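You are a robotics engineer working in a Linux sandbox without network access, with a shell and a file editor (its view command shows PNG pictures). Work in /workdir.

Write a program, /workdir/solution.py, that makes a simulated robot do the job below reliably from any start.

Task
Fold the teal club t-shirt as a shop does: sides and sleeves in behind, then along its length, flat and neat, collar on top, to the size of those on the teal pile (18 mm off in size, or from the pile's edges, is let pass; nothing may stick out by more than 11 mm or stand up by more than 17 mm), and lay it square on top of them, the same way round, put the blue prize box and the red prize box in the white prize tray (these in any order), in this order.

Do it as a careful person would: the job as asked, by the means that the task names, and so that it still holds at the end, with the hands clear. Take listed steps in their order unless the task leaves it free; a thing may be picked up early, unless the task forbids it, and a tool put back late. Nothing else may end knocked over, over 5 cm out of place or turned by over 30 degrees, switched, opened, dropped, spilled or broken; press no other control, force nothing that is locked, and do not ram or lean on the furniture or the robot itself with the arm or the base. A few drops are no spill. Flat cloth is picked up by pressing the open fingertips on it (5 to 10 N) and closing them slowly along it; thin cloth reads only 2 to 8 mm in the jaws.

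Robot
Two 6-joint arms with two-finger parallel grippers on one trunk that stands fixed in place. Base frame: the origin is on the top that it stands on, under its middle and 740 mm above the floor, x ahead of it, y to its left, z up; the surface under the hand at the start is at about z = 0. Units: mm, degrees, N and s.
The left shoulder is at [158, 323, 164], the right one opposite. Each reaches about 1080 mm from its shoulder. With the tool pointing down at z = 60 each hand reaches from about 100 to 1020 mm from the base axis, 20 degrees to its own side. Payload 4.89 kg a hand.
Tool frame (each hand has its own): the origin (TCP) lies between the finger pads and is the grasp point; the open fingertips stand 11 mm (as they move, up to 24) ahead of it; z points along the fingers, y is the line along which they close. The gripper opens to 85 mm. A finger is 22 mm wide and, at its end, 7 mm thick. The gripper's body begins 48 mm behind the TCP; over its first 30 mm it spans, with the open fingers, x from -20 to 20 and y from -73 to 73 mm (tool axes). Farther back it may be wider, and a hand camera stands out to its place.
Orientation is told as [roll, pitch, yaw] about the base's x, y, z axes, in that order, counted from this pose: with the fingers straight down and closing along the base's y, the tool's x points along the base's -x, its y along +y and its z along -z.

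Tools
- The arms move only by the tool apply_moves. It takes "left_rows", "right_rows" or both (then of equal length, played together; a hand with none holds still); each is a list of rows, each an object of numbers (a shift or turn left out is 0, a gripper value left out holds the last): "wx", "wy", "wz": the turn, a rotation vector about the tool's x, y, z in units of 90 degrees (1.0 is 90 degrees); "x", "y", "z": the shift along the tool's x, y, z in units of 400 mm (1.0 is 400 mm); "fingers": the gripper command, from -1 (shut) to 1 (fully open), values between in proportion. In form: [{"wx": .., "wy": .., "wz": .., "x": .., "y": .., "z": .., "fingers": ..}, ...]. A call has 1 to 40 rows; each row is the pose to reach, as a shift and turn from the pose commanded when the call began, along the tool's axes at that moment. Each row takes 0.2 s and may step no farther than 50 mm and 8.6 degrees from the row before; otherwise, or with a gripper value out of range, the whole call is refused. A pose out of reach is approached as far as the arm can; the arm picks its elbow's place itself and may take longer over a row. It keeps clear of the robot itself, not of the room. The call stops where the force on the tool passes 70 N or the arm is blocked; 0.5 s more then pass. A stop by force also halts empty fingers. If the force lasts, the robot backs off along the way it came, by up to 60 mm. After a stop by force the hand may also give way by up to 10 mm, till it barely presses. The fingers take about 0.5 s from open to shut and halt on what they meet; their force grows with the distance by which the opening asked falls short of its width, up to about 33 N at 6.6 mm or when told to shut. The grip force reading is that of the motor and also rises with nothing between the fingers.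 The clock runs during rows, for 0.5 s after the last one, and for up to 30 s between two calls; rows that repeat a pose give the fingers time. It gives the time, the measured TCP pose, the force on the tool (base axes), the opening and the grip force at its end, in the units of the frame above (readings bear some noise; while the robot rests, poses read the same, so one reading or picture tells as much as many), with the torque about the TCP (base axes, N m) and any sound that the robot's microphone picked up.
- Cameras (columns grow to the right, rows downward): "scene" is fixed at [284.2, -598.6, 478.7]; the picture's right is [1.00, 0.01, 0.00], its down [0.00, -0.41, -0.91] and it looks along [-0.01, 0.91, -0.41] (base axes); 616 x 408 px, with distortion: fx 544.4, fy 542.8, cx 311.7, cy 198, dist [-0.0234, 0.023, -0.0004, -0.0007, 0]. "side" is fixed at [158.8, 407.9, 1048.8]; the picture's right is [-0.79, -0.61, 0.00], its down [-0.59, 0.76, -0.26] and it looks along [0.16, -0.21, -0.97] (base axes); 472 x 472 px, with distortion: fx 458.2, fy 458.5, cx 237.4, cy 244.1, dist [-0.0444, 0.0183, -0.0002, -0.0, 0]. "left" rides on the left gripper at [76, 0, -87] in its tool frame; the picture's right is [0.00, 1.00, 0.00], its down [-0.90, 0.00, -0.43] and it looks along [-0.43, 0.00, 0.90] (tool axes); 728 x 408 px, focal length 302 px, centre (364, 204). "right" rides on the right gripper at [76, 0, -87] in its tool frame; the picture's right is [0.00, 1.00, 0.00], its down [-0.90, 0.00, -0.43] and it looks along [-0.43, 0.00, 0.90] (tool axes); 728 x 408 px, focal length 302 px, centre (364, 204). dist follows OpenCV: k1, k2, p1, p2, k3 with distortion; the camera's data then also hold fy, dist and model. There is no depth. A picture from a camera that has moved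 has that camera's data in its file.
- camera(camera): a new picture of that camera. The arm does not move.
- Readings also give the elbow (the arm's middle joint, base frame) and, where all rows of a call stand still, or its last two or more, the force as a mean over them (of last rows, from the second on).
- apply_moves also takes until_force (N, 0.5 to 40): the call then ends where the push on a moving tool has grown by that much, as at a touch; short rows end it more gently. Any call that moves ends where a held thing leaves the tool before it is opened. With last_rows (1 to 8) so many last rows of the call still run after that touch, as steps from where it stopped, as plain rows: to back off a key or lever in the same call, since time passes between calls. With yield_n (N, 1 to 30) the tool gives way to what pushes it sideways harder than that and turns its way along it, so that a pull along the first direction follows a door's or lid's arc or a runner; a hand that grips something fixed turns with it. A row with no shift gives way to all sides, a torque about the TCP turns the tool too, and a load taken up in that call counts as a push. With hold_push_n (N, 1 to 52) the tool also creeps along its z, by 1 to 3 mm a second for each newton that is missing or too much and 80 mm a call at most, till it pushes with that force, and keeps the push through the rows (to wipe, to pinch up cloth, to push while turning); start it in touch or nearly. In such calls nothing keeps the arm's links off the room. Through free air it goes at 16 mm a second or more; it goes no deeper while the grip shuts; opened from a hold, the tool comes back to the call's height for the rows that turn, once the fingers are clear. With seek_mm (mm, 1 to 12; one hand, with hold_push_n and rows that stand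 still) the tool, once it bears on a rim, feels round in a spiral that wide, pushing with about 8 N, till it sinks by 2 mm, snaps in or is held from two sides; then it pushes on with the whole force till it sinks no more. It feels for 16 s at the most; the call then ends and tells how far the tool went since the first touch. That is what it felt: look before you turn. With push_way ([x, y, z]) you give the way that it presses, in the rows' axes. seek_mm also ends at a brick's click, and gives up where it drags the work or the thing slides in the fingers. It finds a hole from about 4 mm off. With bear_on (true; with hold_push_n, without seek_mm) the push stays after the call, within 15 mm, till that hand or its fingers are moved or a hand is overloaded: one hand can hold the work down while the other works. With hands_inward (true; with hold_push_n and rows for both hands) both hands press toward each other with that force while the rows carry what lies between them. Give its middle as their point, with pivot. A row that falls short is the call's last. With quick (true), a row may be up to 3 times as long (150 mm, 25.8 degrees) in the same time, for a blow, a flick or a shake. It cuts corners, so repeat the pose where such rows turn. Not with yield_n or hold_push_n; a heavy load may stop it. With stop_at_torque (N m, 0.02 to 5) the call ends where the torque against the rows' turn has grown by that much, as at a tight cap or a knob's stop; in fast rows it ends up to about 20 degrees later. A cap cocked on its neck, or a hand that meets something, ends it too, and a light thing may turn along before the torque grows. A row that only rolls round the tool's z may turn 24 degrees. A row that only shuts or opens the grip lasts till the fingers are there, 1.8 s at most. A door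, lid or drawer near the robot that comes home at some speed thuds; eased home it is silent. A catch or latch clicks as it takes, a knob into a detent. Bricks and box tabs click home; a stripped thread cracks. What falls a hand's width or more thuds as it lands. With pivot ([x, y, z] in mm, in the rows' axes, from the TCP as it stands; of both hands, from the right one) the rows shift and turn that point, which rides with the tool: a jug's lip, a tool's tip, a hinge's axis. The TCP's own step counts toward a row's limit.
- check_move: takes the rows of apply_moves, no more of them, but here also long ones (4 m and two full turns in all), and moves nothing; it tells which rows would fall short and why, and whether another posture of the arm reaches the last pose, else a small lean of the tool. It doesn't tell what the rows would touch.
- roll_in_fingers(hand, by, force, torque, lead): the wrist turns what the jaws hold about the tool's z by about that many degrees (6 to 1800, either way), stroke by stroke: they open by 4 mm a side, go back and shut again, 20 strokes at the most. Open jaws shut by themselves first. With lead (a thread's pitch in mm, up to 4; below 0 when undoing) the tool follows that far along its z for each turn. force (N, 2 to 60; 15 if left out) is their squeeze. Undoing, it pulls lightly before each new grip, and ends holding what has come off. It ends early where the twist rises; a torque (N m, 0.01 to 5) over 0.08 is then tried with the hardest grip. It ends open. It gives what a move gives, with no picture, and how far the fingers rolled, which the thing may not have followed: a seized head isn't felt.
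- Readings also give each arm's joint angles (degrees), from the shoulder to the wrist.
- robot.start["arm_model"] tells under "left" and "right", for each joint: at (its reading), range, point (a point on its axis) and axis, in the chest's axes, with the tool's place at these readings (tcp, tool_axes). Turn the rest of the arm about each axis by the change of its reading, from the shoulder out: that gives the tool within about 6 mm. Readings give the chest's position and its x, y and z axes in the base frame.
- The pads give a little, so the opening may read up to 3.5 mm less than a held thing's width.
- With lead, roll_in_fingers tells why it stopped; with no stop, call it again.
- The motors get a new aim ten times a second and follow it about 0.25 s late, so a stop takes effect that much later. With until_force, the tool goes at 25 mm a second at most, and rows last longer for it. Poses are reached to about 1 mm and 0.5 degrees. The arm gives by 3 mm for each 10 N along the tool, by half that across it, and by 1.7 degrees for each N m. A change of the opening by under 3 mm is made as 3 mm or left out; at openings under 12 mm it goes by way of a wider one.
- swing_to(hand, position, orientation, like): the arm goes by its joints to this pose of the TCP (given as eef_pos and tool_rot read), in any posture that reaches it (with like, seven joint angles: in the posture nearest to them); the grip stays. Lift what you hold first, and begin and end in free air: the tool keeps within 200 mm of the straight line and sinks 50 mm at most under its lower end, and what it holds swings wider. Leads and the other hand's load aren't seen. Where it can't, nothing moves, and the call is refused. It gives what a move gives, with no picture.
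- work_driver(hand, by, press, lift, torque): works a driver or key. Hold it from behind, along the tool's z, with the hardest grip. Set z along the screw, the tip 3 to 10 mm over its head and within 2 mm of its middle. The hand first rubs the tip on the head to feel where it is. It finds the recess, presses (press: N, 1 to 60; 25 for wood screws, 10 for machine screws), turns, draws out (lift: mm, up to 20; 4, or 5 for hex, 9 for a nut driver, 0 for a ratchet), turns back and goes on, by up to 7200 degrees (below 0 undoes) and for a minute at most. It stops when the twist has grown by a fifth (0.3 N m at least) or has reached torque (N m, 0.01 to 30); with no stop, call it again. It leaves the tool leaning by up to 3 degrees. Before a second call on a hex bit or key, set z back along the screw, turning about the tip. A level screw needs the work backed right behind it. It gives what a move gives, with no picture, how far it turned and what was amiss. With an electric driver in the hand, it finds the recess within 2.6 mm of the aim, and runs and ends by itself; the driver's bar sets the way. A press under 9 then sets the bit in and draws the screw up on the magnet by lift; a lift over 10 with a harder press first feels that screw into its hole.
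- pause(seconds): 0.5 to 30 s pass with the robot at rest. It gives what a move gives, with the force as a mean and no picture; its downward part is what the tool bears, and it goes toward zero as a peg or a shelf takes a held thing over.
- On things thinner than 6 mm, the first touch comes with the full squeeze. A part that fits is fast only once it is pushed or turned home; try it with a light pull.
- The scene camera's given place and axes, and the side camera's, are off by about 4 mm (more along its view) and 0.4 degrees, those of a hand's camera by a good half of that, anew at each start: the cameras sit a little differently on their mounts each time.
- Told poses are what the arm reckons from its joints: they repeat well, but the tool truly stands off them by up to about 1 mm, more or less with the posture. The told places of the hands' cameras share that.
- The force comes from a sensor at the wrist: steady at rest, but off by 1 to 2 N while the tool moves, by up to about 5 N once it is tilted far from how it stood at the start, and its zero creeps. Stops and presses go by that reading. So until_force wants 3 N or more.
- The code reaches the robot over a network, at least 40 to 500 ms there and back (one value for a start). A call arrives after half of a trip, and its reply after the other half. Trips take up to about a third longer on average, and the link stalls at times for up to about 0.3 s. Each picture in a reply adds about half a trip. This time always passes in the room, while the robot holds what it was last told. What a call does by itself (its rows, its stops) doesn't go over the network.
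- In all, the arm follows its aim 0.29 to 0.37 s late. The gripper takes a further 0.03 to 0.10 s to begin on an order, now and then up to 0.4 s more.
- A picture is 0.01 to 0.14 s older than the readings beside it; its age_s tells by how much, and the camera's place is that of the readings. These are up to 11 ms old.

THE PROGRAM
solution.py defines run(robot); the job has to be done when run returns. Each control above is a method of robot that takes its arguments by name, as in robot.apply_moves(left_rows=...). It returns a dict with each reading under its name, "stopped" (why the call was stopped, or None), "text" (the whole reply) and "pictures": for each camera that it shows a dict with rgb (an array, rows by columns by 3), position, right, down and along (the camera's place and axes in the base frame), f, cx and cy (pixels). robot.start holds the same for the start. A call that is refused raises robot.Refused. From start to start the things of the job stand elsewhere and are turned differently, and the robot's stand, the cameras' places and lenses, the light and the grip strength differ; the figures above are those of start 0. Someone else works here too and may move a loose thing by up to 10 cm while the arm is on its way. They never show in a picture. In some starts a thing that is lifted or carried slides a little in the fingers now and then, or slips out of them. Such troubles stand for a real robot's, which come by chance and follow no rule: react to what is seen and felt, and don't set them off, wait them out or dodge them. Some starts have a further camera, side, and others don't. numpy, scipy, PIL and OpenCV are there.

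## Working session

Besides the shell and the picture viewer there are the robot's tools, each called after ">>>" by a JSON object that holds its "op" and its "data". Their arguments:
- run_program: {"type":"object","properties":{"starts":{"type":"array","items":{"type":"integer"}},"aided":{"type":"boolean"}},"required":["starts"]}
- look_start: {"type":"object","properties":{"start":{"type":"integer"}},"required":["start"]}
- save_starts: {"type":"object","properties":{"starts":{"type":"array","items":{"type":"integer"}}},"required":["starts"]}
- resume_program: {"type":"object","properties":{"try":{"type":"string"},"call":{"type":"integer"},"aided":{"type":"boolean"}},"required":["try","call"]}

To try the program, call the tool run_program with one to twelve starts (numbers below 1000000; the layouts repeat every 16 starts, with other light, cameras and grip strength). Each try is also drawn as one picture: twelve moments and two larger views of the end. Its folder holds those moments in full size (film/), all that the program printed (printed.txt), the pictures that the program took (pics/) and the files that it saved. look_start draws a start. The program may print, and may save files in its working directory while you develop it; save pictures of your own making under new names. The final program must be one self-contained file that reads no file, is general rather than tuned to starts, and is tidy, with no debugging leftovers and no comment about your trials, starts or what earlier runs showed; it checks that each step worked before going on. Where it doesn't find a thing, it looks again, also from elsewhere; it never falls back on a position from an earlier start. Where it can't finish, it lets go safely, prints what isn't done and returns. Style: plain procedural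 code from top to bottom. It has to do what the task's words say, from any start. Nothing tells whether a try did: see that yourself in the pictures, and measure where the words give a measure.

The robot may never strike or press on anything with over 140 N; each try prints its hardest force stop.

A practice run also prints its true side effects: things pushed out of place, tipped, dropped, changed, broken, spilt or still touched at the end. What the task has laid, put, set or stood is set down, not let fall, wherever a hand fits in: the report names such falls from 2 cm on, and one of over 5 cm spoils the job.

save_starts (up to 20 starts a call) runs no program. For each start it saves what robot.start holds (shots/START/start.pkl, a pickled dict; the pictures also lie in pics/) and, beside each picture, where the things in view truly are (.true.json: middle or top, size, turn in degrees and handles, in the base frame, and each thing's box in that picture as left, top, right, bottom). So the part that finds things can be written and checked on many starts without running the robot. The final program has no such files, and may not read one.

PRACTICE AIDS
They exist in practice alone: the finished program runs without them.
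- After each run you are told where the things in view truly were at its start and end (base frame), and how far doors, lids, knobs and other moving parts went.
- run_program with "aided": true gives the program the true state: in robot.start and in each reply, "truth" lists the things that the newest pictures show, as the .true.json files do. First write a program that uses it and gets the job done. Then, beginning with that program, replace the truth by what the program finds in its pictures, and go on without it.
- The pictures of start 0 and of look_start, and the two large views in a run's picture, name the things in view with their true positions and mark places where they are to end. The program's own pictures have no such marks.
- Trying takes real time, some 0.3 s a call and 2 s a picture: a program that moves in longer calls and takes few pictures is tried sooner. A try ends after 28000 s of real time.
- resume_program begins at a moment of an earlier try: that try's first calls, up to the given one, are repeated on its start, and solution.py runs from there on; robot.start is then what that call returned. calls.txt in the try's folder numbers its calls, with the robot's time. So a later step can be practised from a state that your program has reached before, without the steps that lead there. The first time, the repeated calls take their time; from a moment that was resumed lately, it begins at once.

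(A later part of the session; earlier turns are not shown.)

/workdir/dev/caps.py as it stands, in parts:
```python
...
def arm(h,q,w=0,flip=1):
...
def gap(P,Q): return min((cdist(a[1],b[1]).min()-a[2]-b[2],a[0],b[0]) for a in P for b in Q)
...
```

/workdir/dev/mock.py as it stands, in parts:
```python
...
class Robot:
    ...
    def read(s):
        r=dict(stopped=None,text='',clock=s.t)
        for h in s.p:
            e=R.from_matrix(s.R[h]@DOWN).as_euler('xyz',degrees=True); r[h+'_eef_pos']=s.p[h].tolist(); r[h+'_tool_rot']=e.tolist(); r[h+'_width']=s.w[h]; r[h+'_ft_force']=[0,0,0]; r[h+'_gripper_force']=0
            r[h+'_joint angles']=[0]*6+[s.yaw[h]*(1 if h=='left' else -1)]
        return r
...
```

```bash
cd /workdir/dev/m; cat b_steps.py; cat z_dev.py; cat x1.py; cat ../mk2.sh
```

```text
# ---------------------------------------------------------------- the pile and the tray

TRAY = (171, 113)             # outside, as seen from above
BOX = (54, 54)
BOX_ON_EDGE = (56, 30)
LEFT_ASIDE = at((300, 780), 340)
RIGHT_ASIDE = at((400, -60), 300)


def look_from(xy, yaw=0, tilt=10):
    """A picture from the right hand's camera standing above xy; at a tilt of 25 it looks straight down."""
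    q = at(xy, 420, yaw, -tilt * unit(yaw))
    q[:3] -= axes(q) @ CAMERA
    move(RIGHT, [q], OPEN, rest=2)
    return take_picture(RIGHT)


def find_pile():
    """The frame at the middle of the top shirt's fold, its length and its width."""
    for stand in ((130, 190), (260, 120), (260, -100)):
        for _ in range(2):
            stand = np.array(stand, float)
            points, edge = cloth_near(look_from(stand, tilt=25), stand, 22, gaps=15, half=320)
            if points is None:
                break
            if edge > 0.97:
                frame, length, width = packet_frame(points, 0)
                if 180 < length < 300 and 160 < width < 270:
                    return frame, length, width
            stand = middle(points) + [50, 0]
    raise RuntimeError('the pile is not to be seen')


def find_block(colour, sizes, z, near):
    """The frame and size of a tray or box, seen aslant so that its top does not glare."""
    for offset in ((-130, 0), (-60, 110), (-60, -110), (40, 0), (-130, -220), (-130, 200)):
        stand = np.maximum(near + offset, (150, -300))
        found = best_block(look_from(stand), colour, sizes, z, stand + (130, 0), 240)
        if found:
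            return found
    raise RuntimeError('the %s thing is not to be seen' % colour)


def best_block(picture, colour, sizes, z, centre, reach):
    fits = [(*block(picture, colour, centre, z, size, reach), size) for size in sizes]
    frame, fit, seen, size = max(fits, key=lambda found: found[1] * (found[2] > 0.8))
    return (frame, size) if fit > 0.72 and seen > 0.8 else None


def calibrate_right_camera():
    tray, _ = find_block('white', [TRAY], 25, np.array([320.0, 150.0]))
    views = []
    for yaw in (170, 0):
        picture = look_from(tray[:2], yaw)
        views.append((picture, block(picture, 'white', tray[:2], 35, TRAY, 25)[0][:2]))
    calibrate(RIGHT, *views)


# ---------------------------------------------------------------- folding

ROLL = 17                     # cloth that a side fold takes up in its bend
P = dict(cuff=[(29, 20), (36, 22), (42, 26)], seam=[(29, 20), (36, 22), (42, 26)], slow=(), al=0.65, d=10, tilt=45,
         cuff_wipe=None, seam_a=50, seam_wipe=(30, 5), seam_tilt=0, sleeve_z=12)


def overview(centre, z=3, gaps=1):
    """The outline of the shirt near centre, seen by the left hand from high up."""
    x = min(state['shirt'][0] - 20, centre[0] - 20, 410)
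    high = at((x, centre[1]), 490, 0, (-max(9.5 - 0.09 * (centre[0] - 20 - x), 0), 0))
    here = pose(LEFT)[0]
    move(LEFT, [shifted(high, z=-160)] * int(here[0] > x + 20 and here[2] < 400) + [high], OPEN, rest=2)
    picture = take_picture(LEFT)
    points, _ = cloth_near(picture, centre, z, gaps)
    if points is None:
        raise RuntimeError('the shirt is not to be seen')
    return points, picture


def find_shirt():
    """The frame of the spread shirt, at the middle of its hem; also corrects the left camera's mount."""
    state['shirt'] = np.array([400.0, 640.0])
    for _ in range(2):
        state['shirt'] = middle(overview(state['shirt'])[0]) + (10, 0)
    centre = state['shirt']
    move(LEFT, [at(centre + (20, 0), 520, 160, 15 * unit(-20))], OPEN, rest=2)
    opposite = take_picture(LEFT)
    points, picture = overview(centre)
    frame = np.r_[centre, 0]
    moved = track(cloth_near(opposite, centre, 3)[0], frame, local(points, frame), np.ones(len(points), bool))
    calibrate(LEFT, (picture, frame[:2]), (opposite, moved[:2]))
    points, _ = overview(centre)
    frame = np.r_[centre - (260, 0), 0]
    for _ in range(2):
        hem = (hem_corner(points, frame, 1)[0] + hem_corner(points, frame, -1)[0]) / 2
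        cuffs = (cuff_edge(points, frame, 1)[0] + cuff_edge(points, frame, -1)[0]) / 2
        frame = np.r_[hem, angle(cuffs - hem)]
    state['outline'], state['frame'] = points, frame


def look_again(kept):
    """Looks at the shirt anew and follows its frame by the part of the outline that was left alone."""
    shape = local(state['outline'], state['frame'])
    state['outline'], _ = overview(state['shirt'])
    state['frame'] = track(state['outline'], state['frame'], shape, kept(*shape.T))
    return local(state['outline'], state['frame'])


def pinch(q, width):
    """Presses the open fingertips on the cloth and shuts them; tells whether they hold both layers."""
    move(LEFT, [shifted(q, z=50), q], width)
    here = pose(LEFT)[0]
    closing = [width] * 5 + list(P['slow']) + [0] * 2
    send(LEFT, [(here, w) for w in closing], hold_push_n=8, push_way=[float(-x) for x in axes(here)[2]])
    if 2.7 < opening(LEFT)[0] < 12:
        return True
    let_go(LEFT, width, (0, 0), 15)
    return False


def fold_sleeve(side, fold):
    """Turns a sleeve, and the side below it, in over the line b = fold."""
    for width, inset in P['cuff']:
        frame = state['frame']
        low, way, length = cuff_edge(state['outline'], frame, side)
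        inward = -side * perp(way)
        spot = low + P['al'] * length * way + inset * inward
        if pinch(tip_at(spot, 7, angle(way)), width):
            break
        look_again(lambda a, b: side * b < 60)
    else:
        raise RuntimeError('a cuff could not be pinched')
    a, b = local(spot + width / 2 * inward, frame)
    outward = unit(frame[2] + side * 60)
    end = tip_at(world(frame, a + P['d'], 2 * fold - b + side * ROLL), P['sleeve_z'] + 4 * (side < 0),
                 frame[2] - side * 30, P['tilt'] * outward)
    move(LEFT, arc(pose(LEFT)[0], end, 95), step=30)
    take_picture(LEFT)
    if P['cuff_wipe']:
        let_go(LEFT, 20, -P['cuff_wipe'][0] * outward, P['cuff_wipe'][1])
    else:
        back = -30 * axes(end)[:, 2]
        let_go(LEFT, 20, back[:2], back[2])


def fold_side(side, fold, half_body):
    """Turns the lower end of a side in over the line b = fold."""
    for width, inset in P['seam']:
        frame = state['frame']
        point, way = hem_corner(state['outline'], frame, side)
        yaw = angle(way) + 180 * (side < 0)
        if side < 0:
            move(LEFT, [at((340, 570), 200, yaw)], width)
        for further, tilt in ((0, 0), (0, 12), (0, 22), (0, 30), (15, 32), (30, 32)):
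            a, lean, z = P['seam_a'] + further, -tilt * unit(frame[2]), 11 * np.sin(np.radians(tilt))
            start = tip_at(point + a * way - side * inset * perp(way), 7 + z, yaw, lean)
            b = 2 * fold - side * (half_body - inset - width / 2 - ROLL)
            end = tip_at(world(frame, a, b), 9 + z, wrap(frame[2], yaw), lean + P['seam_tilt'] * unit(frame[2] + side * 90))
            if clear_of_base([shifted(start, z=50), shifted(start, z=-7)] + arc(start, end, 42, 4)):
                break
        if pinch(start, width):
            break
        look_again(lambda a, b: side * b < 60)
    else:
        raise RuntimeError('a side could not be pinched')
    move(LEFT, arc(pose(LEFT)[0], end, 42, 10), step=30)
    take_picture(LEFT)
    let_go(LEFT, 20, -P['seam_wipe'][0] * unit(frame[2] + side * 90), P['seam_wipe'][1])


def fold_sides(width):
    shape = local(state['outline'], state['frame'])
    half_body = (edge_at(shape, 120, 1) - edge_at(shape, 120, -1)) / 2
    fold_sleeve(1, width / 2)
    shape = look_again(lambda a, b: b < 60)
    fold_side(1, edge_at(shape, 50, -1) + half_body + width / 2, half_body)
    shape = look_again(lambda a, b: b < 60)
    fold_sleeve(-1, np.clip(edge_at(shape, 340, 1) - width, -width / 2 - 12, -width / 2 + 12))
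    shape = look_again(lambda a, b: b > -50)
    fold_side(-1, np.clip(edge_at(shape, 50, 1) - width, -width / 2 - 15, -width / 2 + 15), half_body)
    return look_again(lambda a, b: b > -50)


# ---------------------------------------------------------------- the prize boxes

GRASP_Z, CARRY_Z = 32, 74


def take_box(colour, near, other):
    """Takes a box by two sides that are clear of the other box; returns the hand's yaw."""
    for _ in range(4):
        box, size = find_block(colour, [BOX, BOX_ON_EDGE], 20, near)
        near = box[:2]
        yaws = [wrap(box[2], 45)] + [wrap(box[2] + 90, 45)] * (size == BOX)
        yaw = max(yaws, key=lambda yaw: abs(unit(yaw) @ (other - near)))
        move(RIGHT, [at(near, 110, yaw)], OPEN, rest=2)
        found = best_block(take_picture(RIGHT), colour, [size], 20, near, 25)
        if not found:
            continue
        box = found[0]
        grasp = at(box[:2], GRASP_Z + 14 * (size != BOX), wrap(box[2], yaw, 90))
        move(RIGHT, [shifted(grasp, z=36)], 78)
        if try_move(RIGHT, [grasp], 78, step=6, until_force=8):
            send(RIGHT, [(grasp, 0)] * 3)
            if 18 < opening(RIGHT)[0] < 58 and try_move(RIGHT, [shifted(grasp, z=CARRY_Z - GRASP_Z)], step=15):
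                if opening(RIGHT)[0] > 18:
                    return True
        release_box()
    return False


def release_box():
    here = pose(RIGHT)[0]
    width = min(max(opening(RIGHT)[0], 50) + 14, OPEN)
    send(RIGHT, [(here, width)] * 3)
    move(RIGHT, [shifted(here, z=40), at(here[:2], 160, here[3])], width, step=20)


def in_tray(box, tray):
    return bool(np.all(np.abs(local(box[:2], tray)) < np.divide(TRAY, 2) - 18))


def put_box_in_tray(colour, other_colour):
    near = np.array([350.0, 60.0])
    for _ in range(5):
        tray, _ = find_block('white', [TRAY], 25, np.array([320.0, 170.0]))
        box, _ = find_block(colour, [BOX, BOX_ON_EDGE], 20, near)
        other, _ = find_block(other_colour, [BOX, BOX_ON_EDGE], 20, near)
        if in_tray(box, tray):
            return
        near = box[:2]
        if not take_box(colour, near, other[:2]):
            break
        tray[2] = wrap(tray[2], 90)
        end = -np.sign(local(other[:2], tray)[0]) if in_tray(other, tray) else 1
        here = pose(RIGHT)[0]
        above = at(world(tray, 40 * end, 0), here[2], tray[2])
        if try_move(RIGHT, [above], step=25, turn=6, rest=1) and opening(RIGHT)[0] > 18:
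            take_picture(RIGHT)
            try_move(RIGHT, [shifted(above, z=-56)], step=4, until_force=4)
        release_box()
        near = tray[:2]
    raise RuntimeError('the %s box could not be put in the tray' % colour)


# ======================= dev hooks
import pickle, time, os, re
D = dict(n=0, t0=time.time(), pics=0)
def log(*a):
    with open('log.txt', 'a') as f: print(*a, file=f)
def startno(): return int(re.search(r'start(\d+)', os.getcwd()).group(1))
_send = send
def send(hands, path, **options):
    out = _send(hands, path, **options); r = state['reading']; D['n'] += 1
    s = '[%d] t=%.1f real=%.0f' % (D['n'], r['clock'], time.time()-D['t0'])
    for h, q in zip(hands, pose(hands)):
        s += ' %s q=%s F=%s w=%s g=%s' % (h[0], np.round(q, 1).tolist(), r[h+'_ft_force'], r[h+'_width'], r[h+'_gripper_force'])
    if out: s += ' STOP '+str(out)[:120]
    log(s, ' | '.join(l for l in r['text'].split('\n') if not l.startswith(('clock','left_','right_','chest','left joints','right joints','stopped')))[:400])
    return out
_reachable = reachable
def reachable(hands, ways):
    D['n'] += 1; return _reachable(hands, ways)
def topview(pic, x0, x1, y0, y1, z=0):
    X, Y = np.meshgrid(np.arange(x1, x0, -1.0), np.arange(y1, y0, -1.0), indexing='ij')
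    return cv2.remap(pic['rgb'], project(pic, np.dstack([X, Y]), z).clip(-9, 9999).astype('f4'), None, cv2.INTER_LINEAR)
def snap(cam, name):
    r = state['robot'].camera(camera=cam); D['n'] += 1; pic = r['pictures'][cam]
    if cam in state['mount']: e = state['mount'][cam]; pic = dict(pic, position=pic['position']+e[0]*pic['right']+e[1]*pic['down'])
    pickle.dump(dict(pic=pic, truth=r.get('truth')), open(name+'.pkl', 'wb')); cv2.imwrite(name+'.png', pic['rgb'][:, :, ::-1]); D['truth'] = r.get('truth')
    return pic
def truth(name='teal club t-shirt'):
    for o in D.get('truth') or []:
        if o['name'] == name: return o
def take_picture(hands):
    import inspect
    D['pics'] += 1; who = inspect.stack()[1].function; name = 'p%02d_%s' % (D['pics'], who); pic = snap(hands[0], name)
    if who == 'overview':
        c = pic['position'][1]; cv2.imwrite('p%02d_top.png' % D['pics'], topview(pic, 100, 760, c-345, c+295, z=3)[:, :, ::-1])
    t = truth(); log('PIC', name, '[%d]' % D['n'], {k: t[k] for k in ('centre', 'top_z', 'own_corners')} if t else '')
    return pic
def profile(p, f):
    L = local(p, f); out = []
    for a in (15, 60, 120, 180, 240, 300, 360, 420, 450):
        k = abs(L[:, 0]-a) < 3
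        if k.any(): out.append('%d:%.0f/%.0f' % (a, L[k, 1].max(), L[k, 1].min()))
    return ' '.join(out)+' a %.0f..%.0f' % (L[:, 0].min(), L[:, 0].max())
_look_again = look_again
def look_again(kept):
    s = _look_again(kept); log('FRAME', state['frame'].round(1), profile(state['outline'], state['frame'])); return s
_pinch = pinch
def pinch(q, width):
    move(LEFT, [shifted(q, z=50)], width); snap('left', 'hover%03d' % D['n'])
    ok = _pinch(q, width); log('PINCH', width, ok); return ok
def run(robot):
    state.update(robot=robot, reading=robot.start, mount={'left': np.zeros(2), 'right': np.zeros(2)})
    k = [1, 2, 4, 6, 7, 10, 11, 13].index(startno() % 16)
    more = [(29, 20), (36, 22)]
    P.update([dict(cuff=[(22, 9)]+more, seam=[(22, 9)]+more, slow=(17, 12), seam_wipe=(25, 3)),
              dict(cuff=[(24, 14)]+more, seam=[(24, 14)]+more, seam_wipe=(25, 5)),
              dict(tilt=0, cuff_wipe=(45, 2), seam_wipe=(35, 5)),
              dict(d=0, tilt=35, cuff_wipe=(45, 2), seam_a=30, seam_wipe=(25, 10)),
              dict(d=20, al=0.85, seam_a=70, seam_wipe=(35, 5)),
              dict(cuff=[(29, 15)]+more, seam=[(29, 15)]+more, seam_tilt=20, seam_wipe=(25, 5)),
              dict(cuff=[(20, 13)]+more, seam=[(20, 13)]+more, seam_wipe=(20, 8)),
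              dict(cuff_wipe=(30, 0), seam=[(38, 24)]+more, seam_wipe=(40, 5))][k])
    log(P)
    try:
        move(LEFT, [LEFT_ASIDE], OPEN)
        calibrate_right_camera(); log('MOUNT', state['mount'])
        pile, length, width = find_pile()
        T = max((o for o in D['truth'] if o['name'].startswith('folded')), key=lambda o: o['centre'][2])
        log('PILE', T, local(pile[:2], np.r_[T['centre'][:2], T['yaw']+90]).round(1), round(pile[2]-T['yaw']-90, 1), length, width)
    except RuntimeError as e:
        log('FAIL', e); print('FAIL', e)
    try:
        move(RIGHT, [RIGHT_ASIDE])
        find_shirt(); log('MOUNT', state['mount'], 'FRAME', state['frame'], profile(state['outline'], state['frame']))
        fold_sides(210)
    except RuntimeError as e:
        log('FAIL', e); print('FAIL', e)
    log('BASE', D['n'], {k: v.tolist() for k, v in state['mount'].items()}, state['frame'].tolist(), state['shirt'].tolist())
    try:
        move(LEFT, [shifted(pose(LEFT)[0], z=40), LEFT_ASIDE], OPEN)
        put_box_in_tray('blue', 'red'); put_box_in_tray('red', 'blue')
    except RuntimeError as e:
        log('FAIL', e); print('FAIL', e)
#!/bin/bash
cd /workdir/dev/m; cat a_base.py b_steps.py z_dev.py "$@" > /workdir/solution.py; python3 -m py_compile /workdir/solution.py && rm -rf /workdir/__pycache__
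```

```bash
cd /workdir/dev; cat act4.py; echo ------; cat act5.py; echo ------; cat e12.py; ls
```

```text
def placed(xy,z,q): q=q.copy(); q[:3]=np.r_[xy,z]-24*axes(q)[:,2]; return q
def sleeve_op(p,f,s,al=0.65,allow=17,z_end=12,hgt=95,tilt=0,wipe=(15,15),mid=0):
    u=unit(f[2]); Y=f[2]; c,e1,e2=cuff(p,u,s); n=perp(e1)*np.sign(perp(e1)@e2)
    g=c+e1*117*(1-al)+n*20; yaw=wrap(angle(e1),Y)
    q=np.array([281,219])+al*np.array([101,59])-34.5*np.array([-0.5,0.866])
    log('cuff',c,yaw,nip2(at(g,31,yaw)))
    e=placed(world(f,q[0],s*(2*HALF-q[1]+allow)),z_end,pitched(at((0,0),0,Y-s*30),tilt,Y+s*60))
    ways=arc(pose('left'),e,hgt)
    for i,w in enumerate(ways): w[4:]+=mid*np.sin(np.pi*(i+1)/len(ways))**2*unit(Y+s*75)
    move('left',ways,step=30)
    snap('left','hold%d'%S['n'])
    let_go('left',20,np.r_[-unit(Y+s*60)*wipe[0],wipe[1]])
def half_op(p,f,path,film=0,yaw=90,ins=20,wipe=(25,10)):
    L=local(p,f); mid=lambda a:(lambda k:(L[k,1].max()+L[k,1].min())/2)(abs(L[:,0]-a)<3)
    a0=np.median(L[(abs(L[:,1]-mid(20))<15)&(L[:,0]<60),0]); Y=f[2]; b0,b1=mid(20),mid(430)
    move('left',at((330,640),200,Y+yaw),29); tw=Y-90 if yaw==90 else Y+180
    for t in (0,8,16,24):
        q=tipped(world(f,a0+ins,b0),7+11*np.sin(np.radians(t)),Y+yaw,t,tw); up=q.copy(); up[2]+=50; m=q.copy(); m[2]-=7
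        if safe([up,m]): break
    log('half',t,nip2(q)); ways=[]
    for a,z,pt in path:
        ways.append(placed(world(f,a,b0+(b1-b0)*a/450),z,pitched(at((0,0),0,Y+yaw,t*max(0,1-a/200),tw),pt,Y+180)))
    if film: filmed(ways,film,step=35)
    else: move('left',ways,step=35)
    let_go('left',20,np.r_[unit(Y)*wipe[0],wipe[1]]); move('left',at(world(f,300,0),250,Y+yaw))
def pick_op(p,f,w=50,ins=12,t=10,force=7):
    L=local(p,f); Y=f[2]; a0=np.median(L[(abs(L[:,1])<30)&(L[:,0]<350),0]); k=abs(L[:,0]-a0-40)<3; b=(L[k,1].max()+L[k,1].min())/2
    move('left',at(world(f,a0,0),200,Y+90),w)
    q=tipped(world(f,a0+ins,b),(w/2+7)*np.sin(np.radians(t))+(12 if t==0 else 6),Y+90,t,Y)
    log('pick',a0,b,nip('left',q,w,force,n=6))
def lift_op(f):
    g=pose('left'); Y=f[2]
    move('left',[at(g[:2]+unit(Y)*15,130,Y+90),at(g[:2]+unit(Y)*110,330,Y+90)],step=35,rest=1); snap('right','h1')
    move('left',at((480,520),335,0),step=40,turn=7,rest=2); snap('right','h2')
    move('right',[at((470,0),250,-90,30,90),at((300,-90),200,-50,65,130)])
def lay_op(pile,path,back=35):
    PY=pile['yaw']+90; pf=np.r_[pile['centre'][:2],PY]
    move('left',[at((450,380),340,-25),at(world(pf,200,0),330,PY-90)],step=40,turn=7,rest=2); snap('right','h3')
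    ways=[tipped(world(pf,a,0),z,PY-90,t,PY) for a,z,t in path]
    for i in range(0,len(ways),2):
        move('left',ways[i:i+2],step=25,turn=5); snap('right','k%d'%i)
    let_go('left',36,np.r_[-unit(PY)*back,8])
    move('left',[at((100,170),300,-90,10,90),at((330,220),340,-90),at((430,400),340,0),at((300,780),350,0)])
    snap('right','k9'); final('end')
def final(name):
    move('right',at((170,185),330,0,25,180),85,rest=2); pic=snap('right',name); log(name,truth())
    cv2.imwrite(name+'_top.png',topview(pic,-120,290,0,400,z=60)[:,:,::-1])
------
HANDS=('left','right')
def send2(path,**kw):
    r=S['robot'].apply_moves(**{h+'_rows':rows_for(h,[(q[i],w) for q,w in path]) for i,h in enumerate(HANDS)},**kw); S['r']=r; S['n']+=1
    log('[%d]'%S['n'],brief(r,HANDS),extra(r)); return r
def poses(): return np.array([pose(h) for h in HANDS])
def move2(ways,w=None,step=48,turn=8.2,rest=0,**kw):
    path=[]; a=poses()
    for b in ways:
        n=int(max(1,np.ceil(np.linalg.norm((b-a)[:,:3],axis=1).max()/step),np.ceil(np.linalg.norm((b-a)[:,3:],axis=1).max()/turn)))
        path+=[a+(b-a)*i/n for i in range(1,n+1)]; a=b
    path+=[a]*rest
    while path:
        r=send2([(q,w) for q in path[:20]],**kw)
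        if r['stopped'] or np.linalg.norm(poses()-path[:20][-1],axis=1).max()>8: return False
        path=path[20:]
    return True
def tipq(xy,z,yaw,lean):
    q=np.array([xy[0],xy[1],z,yaw,*lean],float); q[:3]-=24*axes(q)[:,2]; return q
def pair(xy,z,T,l,r,hb=58):
    v=perp(unit(T)); return np.array([tipq(xy-hb*v,z,T-270,l),tipq(xy+hb*v,z,T-90,r)])
def packet(p,f):
    f=f.copy(); hull=cv2.convexHull(p.astype('f4'))[:,0]
    for i in range(3):
        L=local(p,f); H=local(hull,f); a0=H[:,0].min(); k=(L[:,0]>a0+25)&(L[:,0]<a0+195)
        sides=[np.polyfit(L[m,0],L[m,1],1) for m in (k&(L[:,1]>70),k&(L[:,1]<-70))]
        m=(L[:,0]<a0+30)&(abs(L[:,1])>55)&(abs(L[:,1])<85); e=np.polyfit(L[m,1],L[m,0],1); mid=(sides[0]+sides[1])/2
        f=np.r_[world(f,e[1],mid[1]+mid[0]*e[1]),f[2]+np.degrees(np.arctan(mid[0]))]
    L=local(p,f); log('packet',f.round(1),'widths',[round(np.polyval(sides[0]-sides[1],a)) for a in (20,200)],'len %.0f'%L[:,0].max(),'skew %.1f'%np.degrees(e[0]))
    return f
def overview(name,c=None,z=3):
    c=S['c'] if c is None else c
    x=min(S['c'][0]-20,410); q=at((x,c[1]),490,0,12,180); move('left',([q-[0,0,150,0,0,0]] if pose('left')[0]>x+20 else [])+[q],85,rest=2)
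    pic=mounted(snap('left',name),S['cal']['left']); log(name,truth())
    cv2.imwrite(name+'_top.png',topview(pic,100,760,c[1]-345,c[1]+295,z=z)[:,:,::-1]); S['pic']=pic
    return outline(pic,c,z)[0]
def slide_op(f,goal,T,force=5,yaw0=0):
    c=world(f,115,0); move('left',[at(c,120,f[2]+yaw0),at(c,34,f[2]+yaw0)],85)
    send('left',[(pose('left'),85)]*6,hold_push_n=force); a=pose('left'); b=a.copy(); b[:2]=goal; b[3]+=T-f[2]
    n=24; send('left',[(a+(b-a)*i/n,85) for i in range(1,n+1)]+[(b,85)]*2,hold_push_n=force)
    a=pose('left'); a[2]+=80; move('left',a)
    return np.r_[np.array(goal)-115*unit(T),T]
def pick2(f,w=50,ins=12,tl=5,tr=18,hb=58,force=7):
    T=f[2]; u=unit(T); v=perp(u); l=tl*u+3*v; r=tr*u-3*v; g=world(f,ins,0)
    q=pair(g,0,T,l,r,hb); q[:,2]+=(w/2+7)*np.sin(np.radians([tl,tr]))+8; up=q.copy(); up[:,2]+=70
    move('left',[pose('left')-[0,0,150,40,0,0],up[0]+[0,0,100,0,0,0]],w); move('right',[at(up[1][:2]-[0,200],260,T-90,tr,T),up[1]+[0,0,100,0,0,0]],w)
    assert move2([up,q],w); q=poses()
    r_=send2([(q,w)]*6+[(q,0)]*2,hold_push_n=force); log('pick2',r_['left_width'],r_['right_width'])
    return l,r
def views(n):
    for cam in ('scene','side'): snap(cam,n+cam)
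def carry2(f,l,r,pf,hb=58):
    T=f[2]; move2([pair(world(f,a,0),z,T,l,r,hb) for a,z in ((15,50),(30,120),(45,220),(30,300))],step=35,rest=1); views('h1')
    TP=pf[2]+180; a=world(f,30,0); b=world(pf,210,0); ways=[]
    for s in np.linspace(0,1,7)[1:]: ways.append(pair(a+(b-a)*s,300+10*s,T+(TP-T)*min(1,s*1.3),l*(1-s)+s*np.array([0,-3]),r*(1-s)+s*np.array([0,3]),hb))
    move2(ways,step=35,rest=3); views('h2')
def lay2(pf,path,hb=58,wo=30,wipe=(18,10)):
    TP=pf[2]+180; ways=[pair(world(pf,a,0),z,TP,l,r,hb) for a,z,l,r in path]
    for i in range(0,len(ways),2):
        move2(ways[i:i+2],step=25,turn=5); snap('scene','k%d'%i)
    q=poses(); send2([(q,wo)]*3); a=q.copy(); a[:,:2]-=wipe[0]*unit(pf[2]); a[:,2]+=wipe[1]; b=a.copy(); b[:,2]+=50
    move2([a,b,pair(world(pf,-90,0),200,TP,(7,-14),(-23,-17),hb),pair(world(pf,20,0),280,TP,(0,-3),(-3,3),hb),pair(world(pf,200,0),320,TP,(0,-3),(0,3),hb)],step=40)
    move('right',at((350,0),330,0),85); move('left',[at((430,400),340,0),at((300,780),350,0)],85); snap('scene','k9'); final('end')
------
def run(robot):
    init(robot); S['n']=78; S['c']=np.array([403,659.]); S['cal']['left']=np.array([-0.2005,0.5839,-0.1371,-0.2547,-0.0586,-0.0118,-0.003])
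    pf=np.array([32,177,3.0])
    move('right',[at((450,150),200,-90,70,90),at((470,20),280,-90,60,90)])
    f=packet(overview('l5',z=10),np.array([388,663,-0.3]))
    f=slide_op(f,(530,430),138); snap('right','r6')
    move('right',at((400,-50),300,20))
    f=packet(overview('l6',np.array([530,430.]),z=10),f); log('BASE3',S['n'],f.tolist())
    l,r=pick2(f); views('g'); snap('left','gl'); snap('right','gr')
    carry2(f,l,r,pf); log('BASE4',S['n'])
    lay2(pf,[(130,285,(0,-3),(0,3)),(95,262,(0,-2),(0,3)),(50,222,(1,-1),(-2,4)),(5,175,(3,-1),(-8,3)),(-40,125,(9,-1),(-22,-4)),(-75,85,(16,-6),(-27,-14)),(-97,58,(17,-8),(-33,-18))])
act.py
act2.py
act3.py
act4.py
act5.py
caps.py
e1.py
e10.py
e11.py
e12.py
e2.py
e3.py
e4.py
e5.py
e6.py
e7.py
e8.py
e9.py
endv.py
film.py
g1.py
g2.py
g2b.py
g2c.py
g3.py
grips.py
h1.py
hang.py
kin.py
lay.py
lib.py
m
m1.py
m2.py
mk.sh
mk2.sh
mock.py
ov.py
p1.py
p2.py
p3.py
t1.py
t2.py
t3.py
t4.py
tile.py
tops.py
vis.py
```

```bash
cd /workdir; ls; ls -d */ ; cat dev/caps.py; cat dev/endv.py; cat dev/ov.py; cat dev/tile.py; cat dev/mock.py
```

```text
dev
pics
runs
shots
solution.py
start0
v
dev/
pics/
runs/
shots/
start0/
v/
exec(open('/workdir/dev/lib.py').read())
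Z=np.array([0,0,1.0])
def seg(a,b,r,name,step=20):
    n=max(2,int(np.linalg.norm(b-a)/step)+2); return (name,np.linspace(a,b,n),r)
def arm(h,q,w=0,flip=1):
    s=1 if h=='left' else -1; B=np.array([60,420.*s,0]); A=axes(q); p=q[:3]; z=A[:,2]; W=p-242*z
    d=W[:2]-B[:2]; r=np.linalg.norm(d)
    if r<140: return None
    hd=np.arctan2(d[1],d[0])+s*np.arcsin(134/r); e=np.array([np.cos(hd),np.sin(hd),0]); l=s*np.array([e[1],-e[0],0])
    n=np.cross(l,z)*s*flip; n/=np.linalg.norm(n)
    W2=W-100*n; Sh=B+[0,0,164]; al=(W2-Sh)@e; ht=(W2-Sh)[2]; D=np.hypot(al,ht)
    if D>812 or D<120: return None
    a=np.arctan2(ht,al)+np.arccos((425**2+D*D-392**2)/(2*425*D)); E=Sh+425*(np.cos(a)*e+np.sin(a)*Z); W1=W2-134*l
    parts=[seg(B+[0,0,20],B+[0,0,175],62,'base'),seg(Sh,Sh+150*l,62,'sh'),seg(Sh+138*l,E+138*l,52,'up'),seg(E+150*l,E,60,'el'),seg(E+7*l,W1+7*l,42,'fore'),
           seg(W1-10*l,W2+10*l,43,'w1'),seg(W2-10*n,W,43,'w2'),seg(W-12*z,p-140*z,43,'w3'),
           seg(p-140*z,p-85*z,39,'grip'),seg(p-55*z-(22+w*0.36)*A[:,1],p-55*z+(22+w*0.36)*A[:,1],21,'kn'),
           seg(p-40*z-(w/2+6)*A[:,1],p+12*z-(w/2+2)*A[:,1],12,'f1'),seg(p-40*z+(w/2+6)*A[:,1],p+12*z+(w/2+2)*A[:,1],12,'f2'),
           seg(p-125*z+30*A[:,0],p-100*z+82*A[:,0],22,'cam')]
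    return parts,np.degrees(hd),D
MAST=[seg(np.array([-5,0,100.]),np.array([-170,0,800.]),21,'mast'),seg(np.array([-100,0,98.]),np.array([50,0,98.]),26,'brk'),seg(np.array([0,0,0.]),np.array([0,0,40.]),48,'mb')]
from scipy.spatial.distance import cdist
def gap(P,Q): return min((cdist(a[1],b[1]).min()-a[2]-b[2],a[0],b[0]) for a in P for b in Q)
def selfgap(P): return min(gap(P[5:],P[:3]),gap(P[8:],P[4:5]),gap(P[4:5],P[:1]))
def tipq(xy,z,yaw,tx,ty):
    q=np.array([xy[0],xy[1],z,yaw,tx,ty],float); q[:3]-=24*axes(q)[:,2]; return q
def clear(ql,qr,w=0):
    L=arm('left',ql,w); R=arm('right',qr,w)
    if L is None or R is None: return [(-200,'ik','')]
    L=L[0]; R=R[0]
    return [selfgap(L),gap(L[4:],MAST),gap(R[2:],MAST),gap(L[:8],R[4:]),gap(L[8:],R[4:])]
#!/usr/bin/env python3
import sys,glob,re
exec(open('/workdir/dev/lib.py').read())
rows=[]
for r in sys.argv[1:]:
  for d in sorted(glob.glob('/workdir/runs/%s*'%r)):
    if not os.path.exists(d+'/end.pkl'): continue
    D=pickle.load(open(d+'/end.pkl','rb')); pic=D['pic']; k=int(d.split('start')[1])%16
    P=[o for o in D['truth'] if o['name'].startswith('folded')]; P=max(P,key=lambda o:o['centre'][2]); T=[o for o in D['truth'] if o['name'].startswith('teal')][0]
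    c=np.array(P['centre'][:2]); u=unit(P['yaw']+90); v=np.array([-u[1],u[0]]); A,B=np.meshgrid(np.arange(170,-170,-0.8),np.arange(150,-150,-0.8),indexing='ij')
    X=c+A[...,None]*u+B[...,None]*v; uu,vv=project(pic,np.dstack([X,np.full(A.shape,56.)])); im=cv2.remap(pic['rgb'][:,:,::-1],uu.astype('f4'),vv.astype('f4'),cv2.INTER_CUBIC)
    im=(255*(im/255.)**0.7).astype('u1'); px=lambda a,b:(int((150-b)/0.8),int((170-a)/0.8))
    cv2.rectangle(im,px(122,107.5),px(-122,-107.5),(0,0,255),1); loc=lambda p:((np.array(p[:2])-c)@u,(np.array(p[:2])-c)@v)
    for p in T['corners']: cv2.circle(im,px(*loc(p)),3,(255,0,0),-1)
    for p in T['own_corners']+[T['neck']]: cv2.circle(im,px(*loc(p)),3,(0,255,255),-1)
    cv2.putText(im,'%s top %.0f'%(d.split('/')[-1],T['top_z']),(3,14),0,0.5,(0,0,255),1); ims=[im]
    print(d.split('/')[-1],'top',T['top_z'],'centre',np.round(loc(T['centre'])),T['centre'][2],'corners',[(*np.round(loc(p)).astype(int).tolist(),int(p[2])) for p in T['corners']],'own',[(*np.round(loc(p)).astype(int).tolist(),int(p[2])) for p in T['own_corners']+[T['neck']]])
    for n in os.environ.get('N','k9 e1 e2').split():
        if not os.path.exists(f'{d}/{n}.pkl'): continue
        p=pickle.load(open(f'{d}/{n}.pkl','rb'))['pic']; x,y=project(p,np.r_[c,45]); s=p['f']*400/np.linalg.norm(np.r_[c,45]-p['position'])/600
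        j=cv2.warpAffine(p['rgb'][:,:,::-1],np.array([[s,0,x-300*s],[0,s,y-212*s]]),(600,425),flags=cv2.INTER_CUBIC|cv2.WARP_INVERSE_MAP); ims.append((255*(j/255.)**0.65).astype('u1'))
    rows.append(np.hstack(ims))
W=max(r.shape[1] for r in rows)
cv2.imwrite('/workdir/v/t.png',np.vstack([cv2.copyMakeBorder(r,0,0,0,W-r.shape[1],0) for r in rows]))
#!/usr/bin/env python3
# ov.py runglob scale cols indices... : contrast-stretched overview pictures (index into the start's *_top list), 
import sys,cv2,numpy as np,glob
ds=sorted(glob.glob('/workdir/runs/%s*'%sys.argv[1]),key=lambda s:(s.split('_start')[0],int(s.split('start')[1]))); sc=float(sys.argv[2]); cols=int(sys.argv[3]); ims=[]
import os
x0,x1,y0,y1=eval(os.environ.get('W','50,650,160,490'))
for n in sys.argv[4:]:
    for d in ds:
        fs=sorted(glob.glob(d+'/p*_top.png')); 
        try: f=fs[int(n)]; im=cv2.imread(f)
        except IndexError: f='-'; im=np.full((660,640,3),100,'u1')
        im=im[x0:x1,y0:y1]; g=im[...,1].astype('f4'); t=im[...,1]>im[...,2]; m=np.median(g[t]) if t.any() else 100
        g=np.clip((g/m-1)*300+140,0,255).astype('u1'); g=cv2.resize(g,None,fx=sc,fy=sc,interpolation=cv2.INTER_CUBIC if sc>1 else cv2.INTER_AREA)
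        cv2.putText(g,d.split('/')[-1]+' '+f[-11:-8],(4,16),0,0.5,0,1); ims.append(g)
while len(ims)%cols: ims.append(ims[0]*0)
cv2.imwrite('/workdir/v/t.png',np.vstack([np.hstack(ims[i:i+cols]) for i in range(0,len(ims),cols)]))
#!/usr/bin/env python3
import sys, cv2, numpy as np, glob, os
# tile.py run cols scale names...   (run may be a glob such as 003_start1)
runs=sorted(glob.glob('/workdir/runs/%s'%sys.argv[1]) or glob.glob('/workdir/runs/%s*'%sys.argv[1]), key=lambda s:(s.split('_start')[0], int(''.join(c for c in s.split('_start')[1].split('_')[0] if c.isdigit()))))
cols=int(sys.argv[2]); sc=float(sys.argv[3])
ims=[]
for run in runs:
  for n in sys.argv[4:]:
    for f in sorted(glob.glob(f'{run}/{n}.png')):
        im=cv2.imread(f); im=cv2.resize(im,None,fx=sc,fy=sc,interpolation=cv2.INTER_AREA if sc<1 else cv2.INTER_CUBIC)
        if os.environ.get('G'): im=(255*(im/255.)**float(os.environ['G'])).astype('u1')
        cv2.putText(im,run.split('_start')[1]+' '+os.path.basename(f)[:-4],(4,16),0,0.55,(0,255,255),1); ims.append(im)
H=max(i.shape[0] for i in ims); W=max(i.shape[1] for i in ims)
ims=[cv2.copyMakeBorder(i,0,H-i.shape[0],0,W-i.shape[1],cv2.BORDER_CONSTANT) for i in ims]
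while len(ims)%cols: ims.append(ims[0]*0)
cv2.imwrite('/workdir/v/t.png',np.vstack([np.hstack(ims[k:k+cols]) for k in range(0,len(ims),cols)]))
# dry run of solution.py against a kinematic stand-in that renders from saved pictures' geometry: catches coding errors only
import sys,os,pickle,numpy as np,cv2,glob
from scipy.spatial.transform import Rotation as R
os.makedirs('/tmp/mock_start%s'%sys.argv[1],exist_ok=True); os.chdir('/tmp/mock_start%s'%sys.argv[1]); open('log.txt','w')
ns={}; exec(open('/workdir/solution.py').read(),ns)
DOWN=np.diag([-1.,1,-1])
class Robot:
    Refused=KeyError
    def __init__(s):
        s.start=pickle.load(open('/workdir/shots/0/start.pkl','rb')); s.p={h:np.array(s.start[h+'_eef_pos'],float) for h in('left','right')}; s.R={h:DOWN.copy() for h in s.p}; s.w={h:85 for h in s.p}; s.yaw={h:0 for h in s.p}; s.t=0
    def read(s):
        r=dict(stopped=None,text='',clock=s.t)
        for h in s.p:
            e=R.from_matrix(s.R[h]@DOWN).as_euler('xyz',degrees=True); r[h+'_eef_pos']=s.p[h].tolist(); r[h+'_tool_rot']=e.tolist(); r[h+'_width']=s.w[h]; r[h+'_ft_force']=[0,0,0]; r[h+'_gripper_force']=0
            r[h+'_joint angles']=[0]*6+[s.yaw[h]*(1 if h=='left' else -1)]
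        return r
    def apply_moves(s,left_rows=None,right_rows=None,**kw):
        for h,rows in(('left',left_rows),('right',right_rows)):
            if not rows: continue
            assert len(rows)<=40; p0,R0=s.p[h].copy(),s.R[h].copy()
            for r in rows:
                p=p0+R0@np.array([r['x'],r['y'],r['z']])*400; M=R0@R.from_rotvec(np.array([r['wx'],r['wy'],r['wz']])*90,degrees=True).as_matrix()
                d=R.from_matrix(M@s.R[h].T); assert np.linalg.norm(p-s.p[h])<=50 and np.degrees(d.magnitude())<=8.6,(h,np.linalg.norm(p-s.p[h]),np.degrees(d.magnitude()))
                s.yaw[h]+=d.as_rotvec(degrees=True)[2]; s.p[h]=p; s.R[h]=M; s.t+=0.2/(1+bool(left_rows and right_rows))
                if 'fingers' in r: s.w[h]=max((r['fingers']+1)*42.5,(7.2 if left_rows and right_rows else 3.6) if h=='left' or left_rows else 49)
        return s.read()
    def check_move(s,**kw): return dict(text='every row is in reach')
    def camera(s,camera):
        h=camera if camera in s.p else 'right'; M=s.R[h]; pic=dict(position=s.p[h]+M@[76,0,-87],right=M@[0,1,0],down=M@[-.902,0,-.431],along=M@[-.431,0,.902],f=301.5,cx=364,cy=204)
        im=np.zeros((408,728,3),'u1'); im[:]=(190,145,97)
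        def poly(P,z,c):
            uv=ns['project'](pic,np.array(P,float),z)
            if np.abs(uv).max()<1e4: cv2.fillPoly(im,[(uv*8).astype('i4')],c,cv2.LINE_AA,3)
        def rect(x,y,a,b,t): return [ns['world'](np.array([x,y,t]),i*a/2,j*b/2) for i,j in((1,1),(1,-1),(-1,-1),(-1,1))]
        half=[(0,180),(296,180),(279,219),(378,280),(452,151),(495,57),(484,0)]
        if s.t<float(os.environ.get('TP',1e9)): poly(np.array(half+[(a,-b) for a,b in half[::-1]])+[189,625],3,(60,110,100))
        else: poly(rect(*eval(os.environ['PK'])),10,(60,110,100))
        poly(rect(84,201,233,206,-3),22,(60,110,100)); poly(rect(310,220,170,110,90),30,(190,175,160)); poly(rect(432,4,53,53,-105),20,(50,70,120)); poly(rect(351,26,53,53,-105),20,(190,50,40))
        pic['rgb']=im; return dict(pictures={camera:pic},truth=[dict(name='folded',centre=[84,201,31],yaw=-93)])
ns['run'](Robot()); os.system('grep -v "^\\[" log.txt | cut -c1-200 | tail -%s'%(sys.argv[2] if len(sys.argv)>2 else 60))
```

View /workdir/start0/pics/000_scene.png

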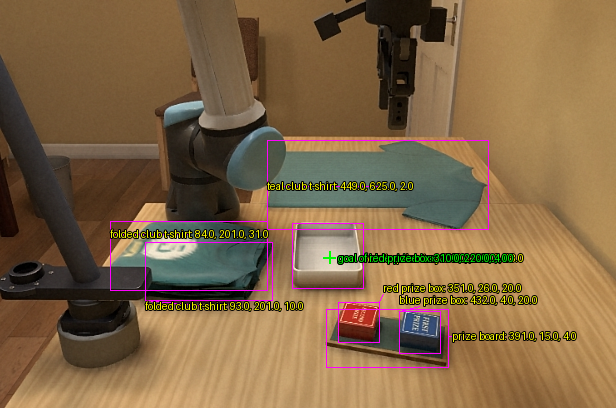

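View /workdir/start0/pics/000_side.png

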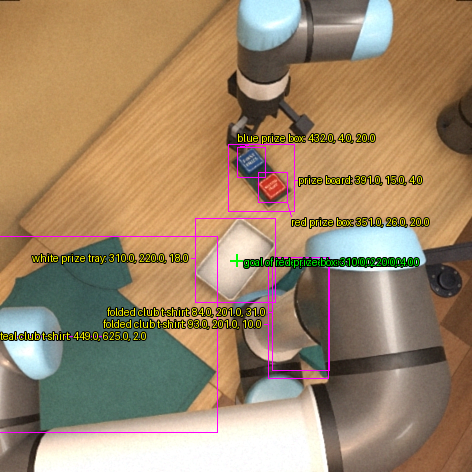

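```bash
cd /workdir; ls runs | tail -12; python3 - <<'E'
import json,glob
for k in range(16):
    T={}
    for f in glob.glob(f'/workdir/shots/{k}/pics/*.true.json')+glob.glob(f'/workdir/shots/{k}/*.true.json'):
        d=json.load(open(f)); d=d if isinstance(d,list) else d.get('things',d)
        for o in d: T[o['name']]=o
    print(k,[(n[:14],[round(v) for v in (o.get('centre') or o.get('top'))][:3],o.get('yaw')) for n,o in T.items()])
E
grep -h "STOP\|FAIL\|short" runs/020_start1/log.txt | cut -c1-500 | head
```

```text
017_start5
017_start7
018_start7
019_start7
020_start1
020_start10
020_start11
020_start13
020_start2
020_start4
020_start6
020_start7
0 [('teal club t-sh', [449, 625, 2], None), ('blue prize box', [432, 4, 20], -105.0), ('prize tray', [310, 220, 4], -90.0), ('red prize box', [351, 26, 20], -105.0), ('prize board', [391, 15, 4], -105.0), ('white prize tr', [310, 220, 18], -90.0), ('folded club t-', [93, 201, 10], -96.0)]
1 [('teal club t-sh', [430, 640, 2], None), ('blue prize box', [359, 18, 20], 87.0), ('prize tray', [315, 223, 4], -94.0), ('red prize box', [443, 13, 20], 87.0), ('prize board', [401, 16, 4], 87.0), ('white prize tr', [315, 223, 18], -94.0)]
2 [('teal club t-sh', [473, 638, 2], None), ('blue prize box', [357, 60, 20], -90.0), ('prize tray', [315, 233, 4], -92.0), ('red prize box', [273, 60, 20], -90.0), ('prize board', [315, 60, 4], -90.0), ('white prize tr', [315, 233, 18], -92.0), ('folded club t-', [89, 195, 10], -94.0)]
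3 [('teal club t-sh', [478, 647, 2], None), ('blue prize box', [381, -31, 20], 168.0), ('prize tray', [310, 220, 4], -90.0), ('red prize box', [398, 52, 20], 168.0), ('prize board', [390, 11, 4], 168.0), ('white prize tr', [310, 220, 18], -90.0)]
4 [('teal club t-sh', [451, 640, 2], None), ('blue prize box', [348, 14, 20], 117.0), ('prize tray', [314, 237, 4], -90.0), ('red prize box', [423, 51, 20], 117.0), ('prize board', [385, 32, 4], 117.0), ('white prize tr', [314, 237, 18], -90.0)]
5 [('teal club t-sh', [412, 650, 2], None), ('blue prize box', [369, 58, 20], 28.0), ('prize tray', [309, 217, 4], -89.0), ('red prize box', [409, -16, 20], 28.0), ('prize board', [389, 21, 4], 28.0), ('white prize tr', [309, 217, 18], -89.0)]
6 [('teal club t-sh', [460, 657, 2], None), ('blue prize box', [418, 44, 20], -91.0), ('prize tray', [310, 220, 4], -90.0), ('red prize box', [334, 45, 20], -91.0), ('prize board', [376, 44, 4], -91.0), ('white prize tr', [310, 220, 18], -90.0)]
7 [('teal club t-sh', [403, 659, 2], None), ('blue prize box', [344, 56, 20], -62.0), ('prize tray', [260, 220, 4], -90.0), ('red prize box', [270, 16, 20], -62.0), ('prize board', [307, 36, 4], -62.0), ('white prize tr', [260, 220, 18], -90.0)]
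8 [('teal club t-sh', [439, 643, 2], None), ('blue prize box', [357, 60, 20], -90.0), ('prize tray', [310, 220, 4], -90.0), ('red prize box', [273, 60, 20], -90.0), ('prize board', [315, 60, 4], -90.0), ('white prize tr', [310, 220, 18], -90.0)]
9 [('teal club t-sh', [449, 625, 2], None), ('blue prize box', [357, 60, 20], -90.0), ('prize tray', [316, 228, 4], -93.0), ('red prize box', [273, 60, 20], -90.0), ('prize board', [315, 60, 4], -90.0), ('white prize tr', [316, 228, 18], -93.0)]
10 [('teal club t-sh', [459, 654, 2], None), ('blue prize box', [354, 38, 20], 52.0), ('prize tray', [305, 227, 4], -90.0), ('red prize box', [420, -14, 20], 52.0), ('white prize tr', [305, 227, 18], -90.0), ('folded club t-', [82, 217, 31], -85.0)]
11 [('teal club t-sh', [447, 657, 2], None), ('blue prize box', [371, -27, 20], 170.0), ('prize tray', [310, 220, 4], -90.0), ('red prize box', [386, 56, 20], 170.0), ('prize board', [378, 15, 4], 170.0), ('white prize tr', [310, 220, 18], -90.0), ('folded club t-', [96, 206, 10], -88.0)]
12 [('teal club t-sh', [430, 664, 2], None), ('blue prize box', [348, 63, 20], -17.0), ('prize tray', [310, 224, 4], -87.0), ('red prize box', [323, -17, 20], -17.0), ('prize board', [336, 23, 4], -17.0), ('white prize tr', [310, 224, 18], -87.0)]
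13 [('teal club t-sh', [449, 625, 2], None), ('blue prize box', [406, 3, 20], -120.0), ('prize tray', [310, 220, 4], -90.0), ('red prize box', [333, 45, 20], -120.0), ('prize board', [370, 24, 4], -120.0), ('white prize tr', [310, 220, 18], -90.0)]
14 [('teal club t-sh', [426, 652, 2], None), ('blue prize box', [415, 7, 20], -126.0), ('prize tray', [311, 218, 4], -91.0), ('red prize box', [347, 57, 20], -126.0), ('prize board', [381, 32, 4], -126.0), ('white prize tr', [311, 218, 18], -91.0)]
15 [('teal club t-sh', [449, 625, 2], None), ('blue prize box', [401, -3, 20], -132.0), ('prize tray', [315, 226, 4], -87.0), ('red prize box', [338, 53, 20], -132.0), ('prize board', [369, 25, 4], -132.0), ('white prize tr', [315, 226, 18], -87.0)]
[4] t=8.0 real=11 r q=[254.4, 190.3, 321.0, 81.7, -0.6, -0.8] F=[0.5, -0.6, -0.6] w=85.3 g=0.1 right hand out of reach, approached as far as the arm can: row 11 (row 11: the arm would meet the other arm; short by 4.0 mm and 7.0 degrees)
FAIL a move ended early: out of reach
[82] t=167.7 real=1314 r q=[321.0, 262.9, 28.8, 85.0, -0.2, 0.0] F=[0.8, 0.4, 1.1] w=50.0 g=36.6 STOP stopped in row 13 (right hand): the force on the tool changed by as much as was asked; the commanded pose now lies on th 
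[87] t=176.9 real=1328 r q=[246.9, 217.7, 321.3, 0.1, -9.9, -0.0] F=[0.4, 0.1, -0.2] w=84.8 g=0.0 right hand out of reach, approached as far as the arm can: row 2 (row 2: the arm would meet the other arm; short by 6.0 mm and 0.0 degrees)
[89] t=178.8 real=1332 r q=[247.0, 217.5, 321.3, 0.1, -9.9, 0.1] F=[0.5, 0.2, 0.2] w=84.8 g=0.1 right hand out of reach, approached as far as the arm can: row 1 (row 1: the arm would meet the other arm; short by 5.0 mm and 0.0 degrees)
[91] t=180.6 real=1336 r q=[247.0, 217.5, 321.3, 0.1, -9.9, 0.1] F=[0.3, 0.1, 0.0] w=84.8 g=0.0 right hand out of reach, approached as far as the arm can: row 1 (row 1: the arm would meet the other arm; short by 45.0 mm and 0.0 degrees)
FAIL a move ended early: out of reach
```

```bash
cd /workdir/dev; cat > p4.py <<'E'
exec(open('/workdir/dev/caps.py').read())
def Q(x,y,z,yaw,lx=0,ly=0): return np.array([x,y,z,yaw,lx,ly],float)
R=[Q(254,190,321,81),Q(247,217,321,0,-10),Q(247,262,321,0,-10),Q(240,230,321,170,10),Q(259,259,55,90),Q(260,262,160,90),Q(170,218,330,0,-25),Q(330,262,321,90,0,-10)]
for L in [Q(300,780,340,0),Q(300,900,340,0),Q(200,900,340,0),Q(100,900,340,0),Q(100,900,300,0),Q(400,880,300,0),Q(300,950,300,0),Q(0,880,300,45)]:
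    l=arm('left',L,85)[0]
    print(L[:4],[round(gap(l,arm('right',r,85)[0][4:])[0]) for r in R])
E
python3 p4.py; cat p3.py | head -40
```

```text
[300. 780. 340.   0.] [30, 32, -4, -29, 26, 14, -1, 15]
[300. 900. 340.   0.] [127, 74, 34, 57, 38, 53, 61, 59]
[200. 900. 340.   0.] [120, 82, 42, 65, 64, 68, 70, 55]
[100. 900. 340.   0.] [132, 100, 59, 82, 93, 84, 89, 62]
[100. 900. 300.   0.] [135, 102, 60, 84, 94, 86, 90, 64]
[400. 880. 300.   0.] [124, 66, 27, 48, 18, 27, 53, 55]
[300. 950. 300.   0.] [155, 95, 54, 79, 40, 55, 86, 90]
[  0. 880. 300.  45.] [141, 122, 80, 82, 118, 104, 111, 74]
exec(open('lib.py').read()); exec(open('vis.py').read()); exec(open('act.py').read()); exec(open('act2.py').read())
import json
ims=[]
for k in range(16):
    s=pickle.load(open(f'/workdir/shots/{k}/start.pkl','rb')); pic=s['pictures']['right']
    im,seen=plan(pic,np.array([360,100.]),220,32); im=cv2.GaussianBlur(im,(0,0),1.0)+4
    c=np.dstack([np.log(im[...,0]/im[...,1]),np.log(im[...,1]/im[...,2])]); w=np.median(c[seen],0); c-=w
    T={o['name']:o for o in json.load(open(f'/workdir/shots/{k}/pics/000_right.true.json'))['things']}
    out=''
    for n in ('blue prize box','red prize box','white prize tray','prize board'):
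        if n in T:
            x,y=(np.array(T[n]['centre'][:2])-[360,100]+220).astype(int); r=4 if 'board' in n else 20
            m=seen[y-r:y+r,x-r:x+r]
            if m.any(): out+=' %s %s'%(n[:4],np.median(c[y-r:y+r,x-r:x+r][m],0).round(2))
    print(k,'wood',w.round(2),out)
    v=np.dstack([128-c[...,1]*150,np.full(seen.shape,128),128+c[...,0]*200]).clip(0,255)*seen[...,None]; ims.append(cv2.resize(v.astype('u1'),(330,330)))
cv2.imwrite('../v/t.png',np.vstack([np.hstack(ims[i:i+4]) for i in range(0,16,4)]))
```

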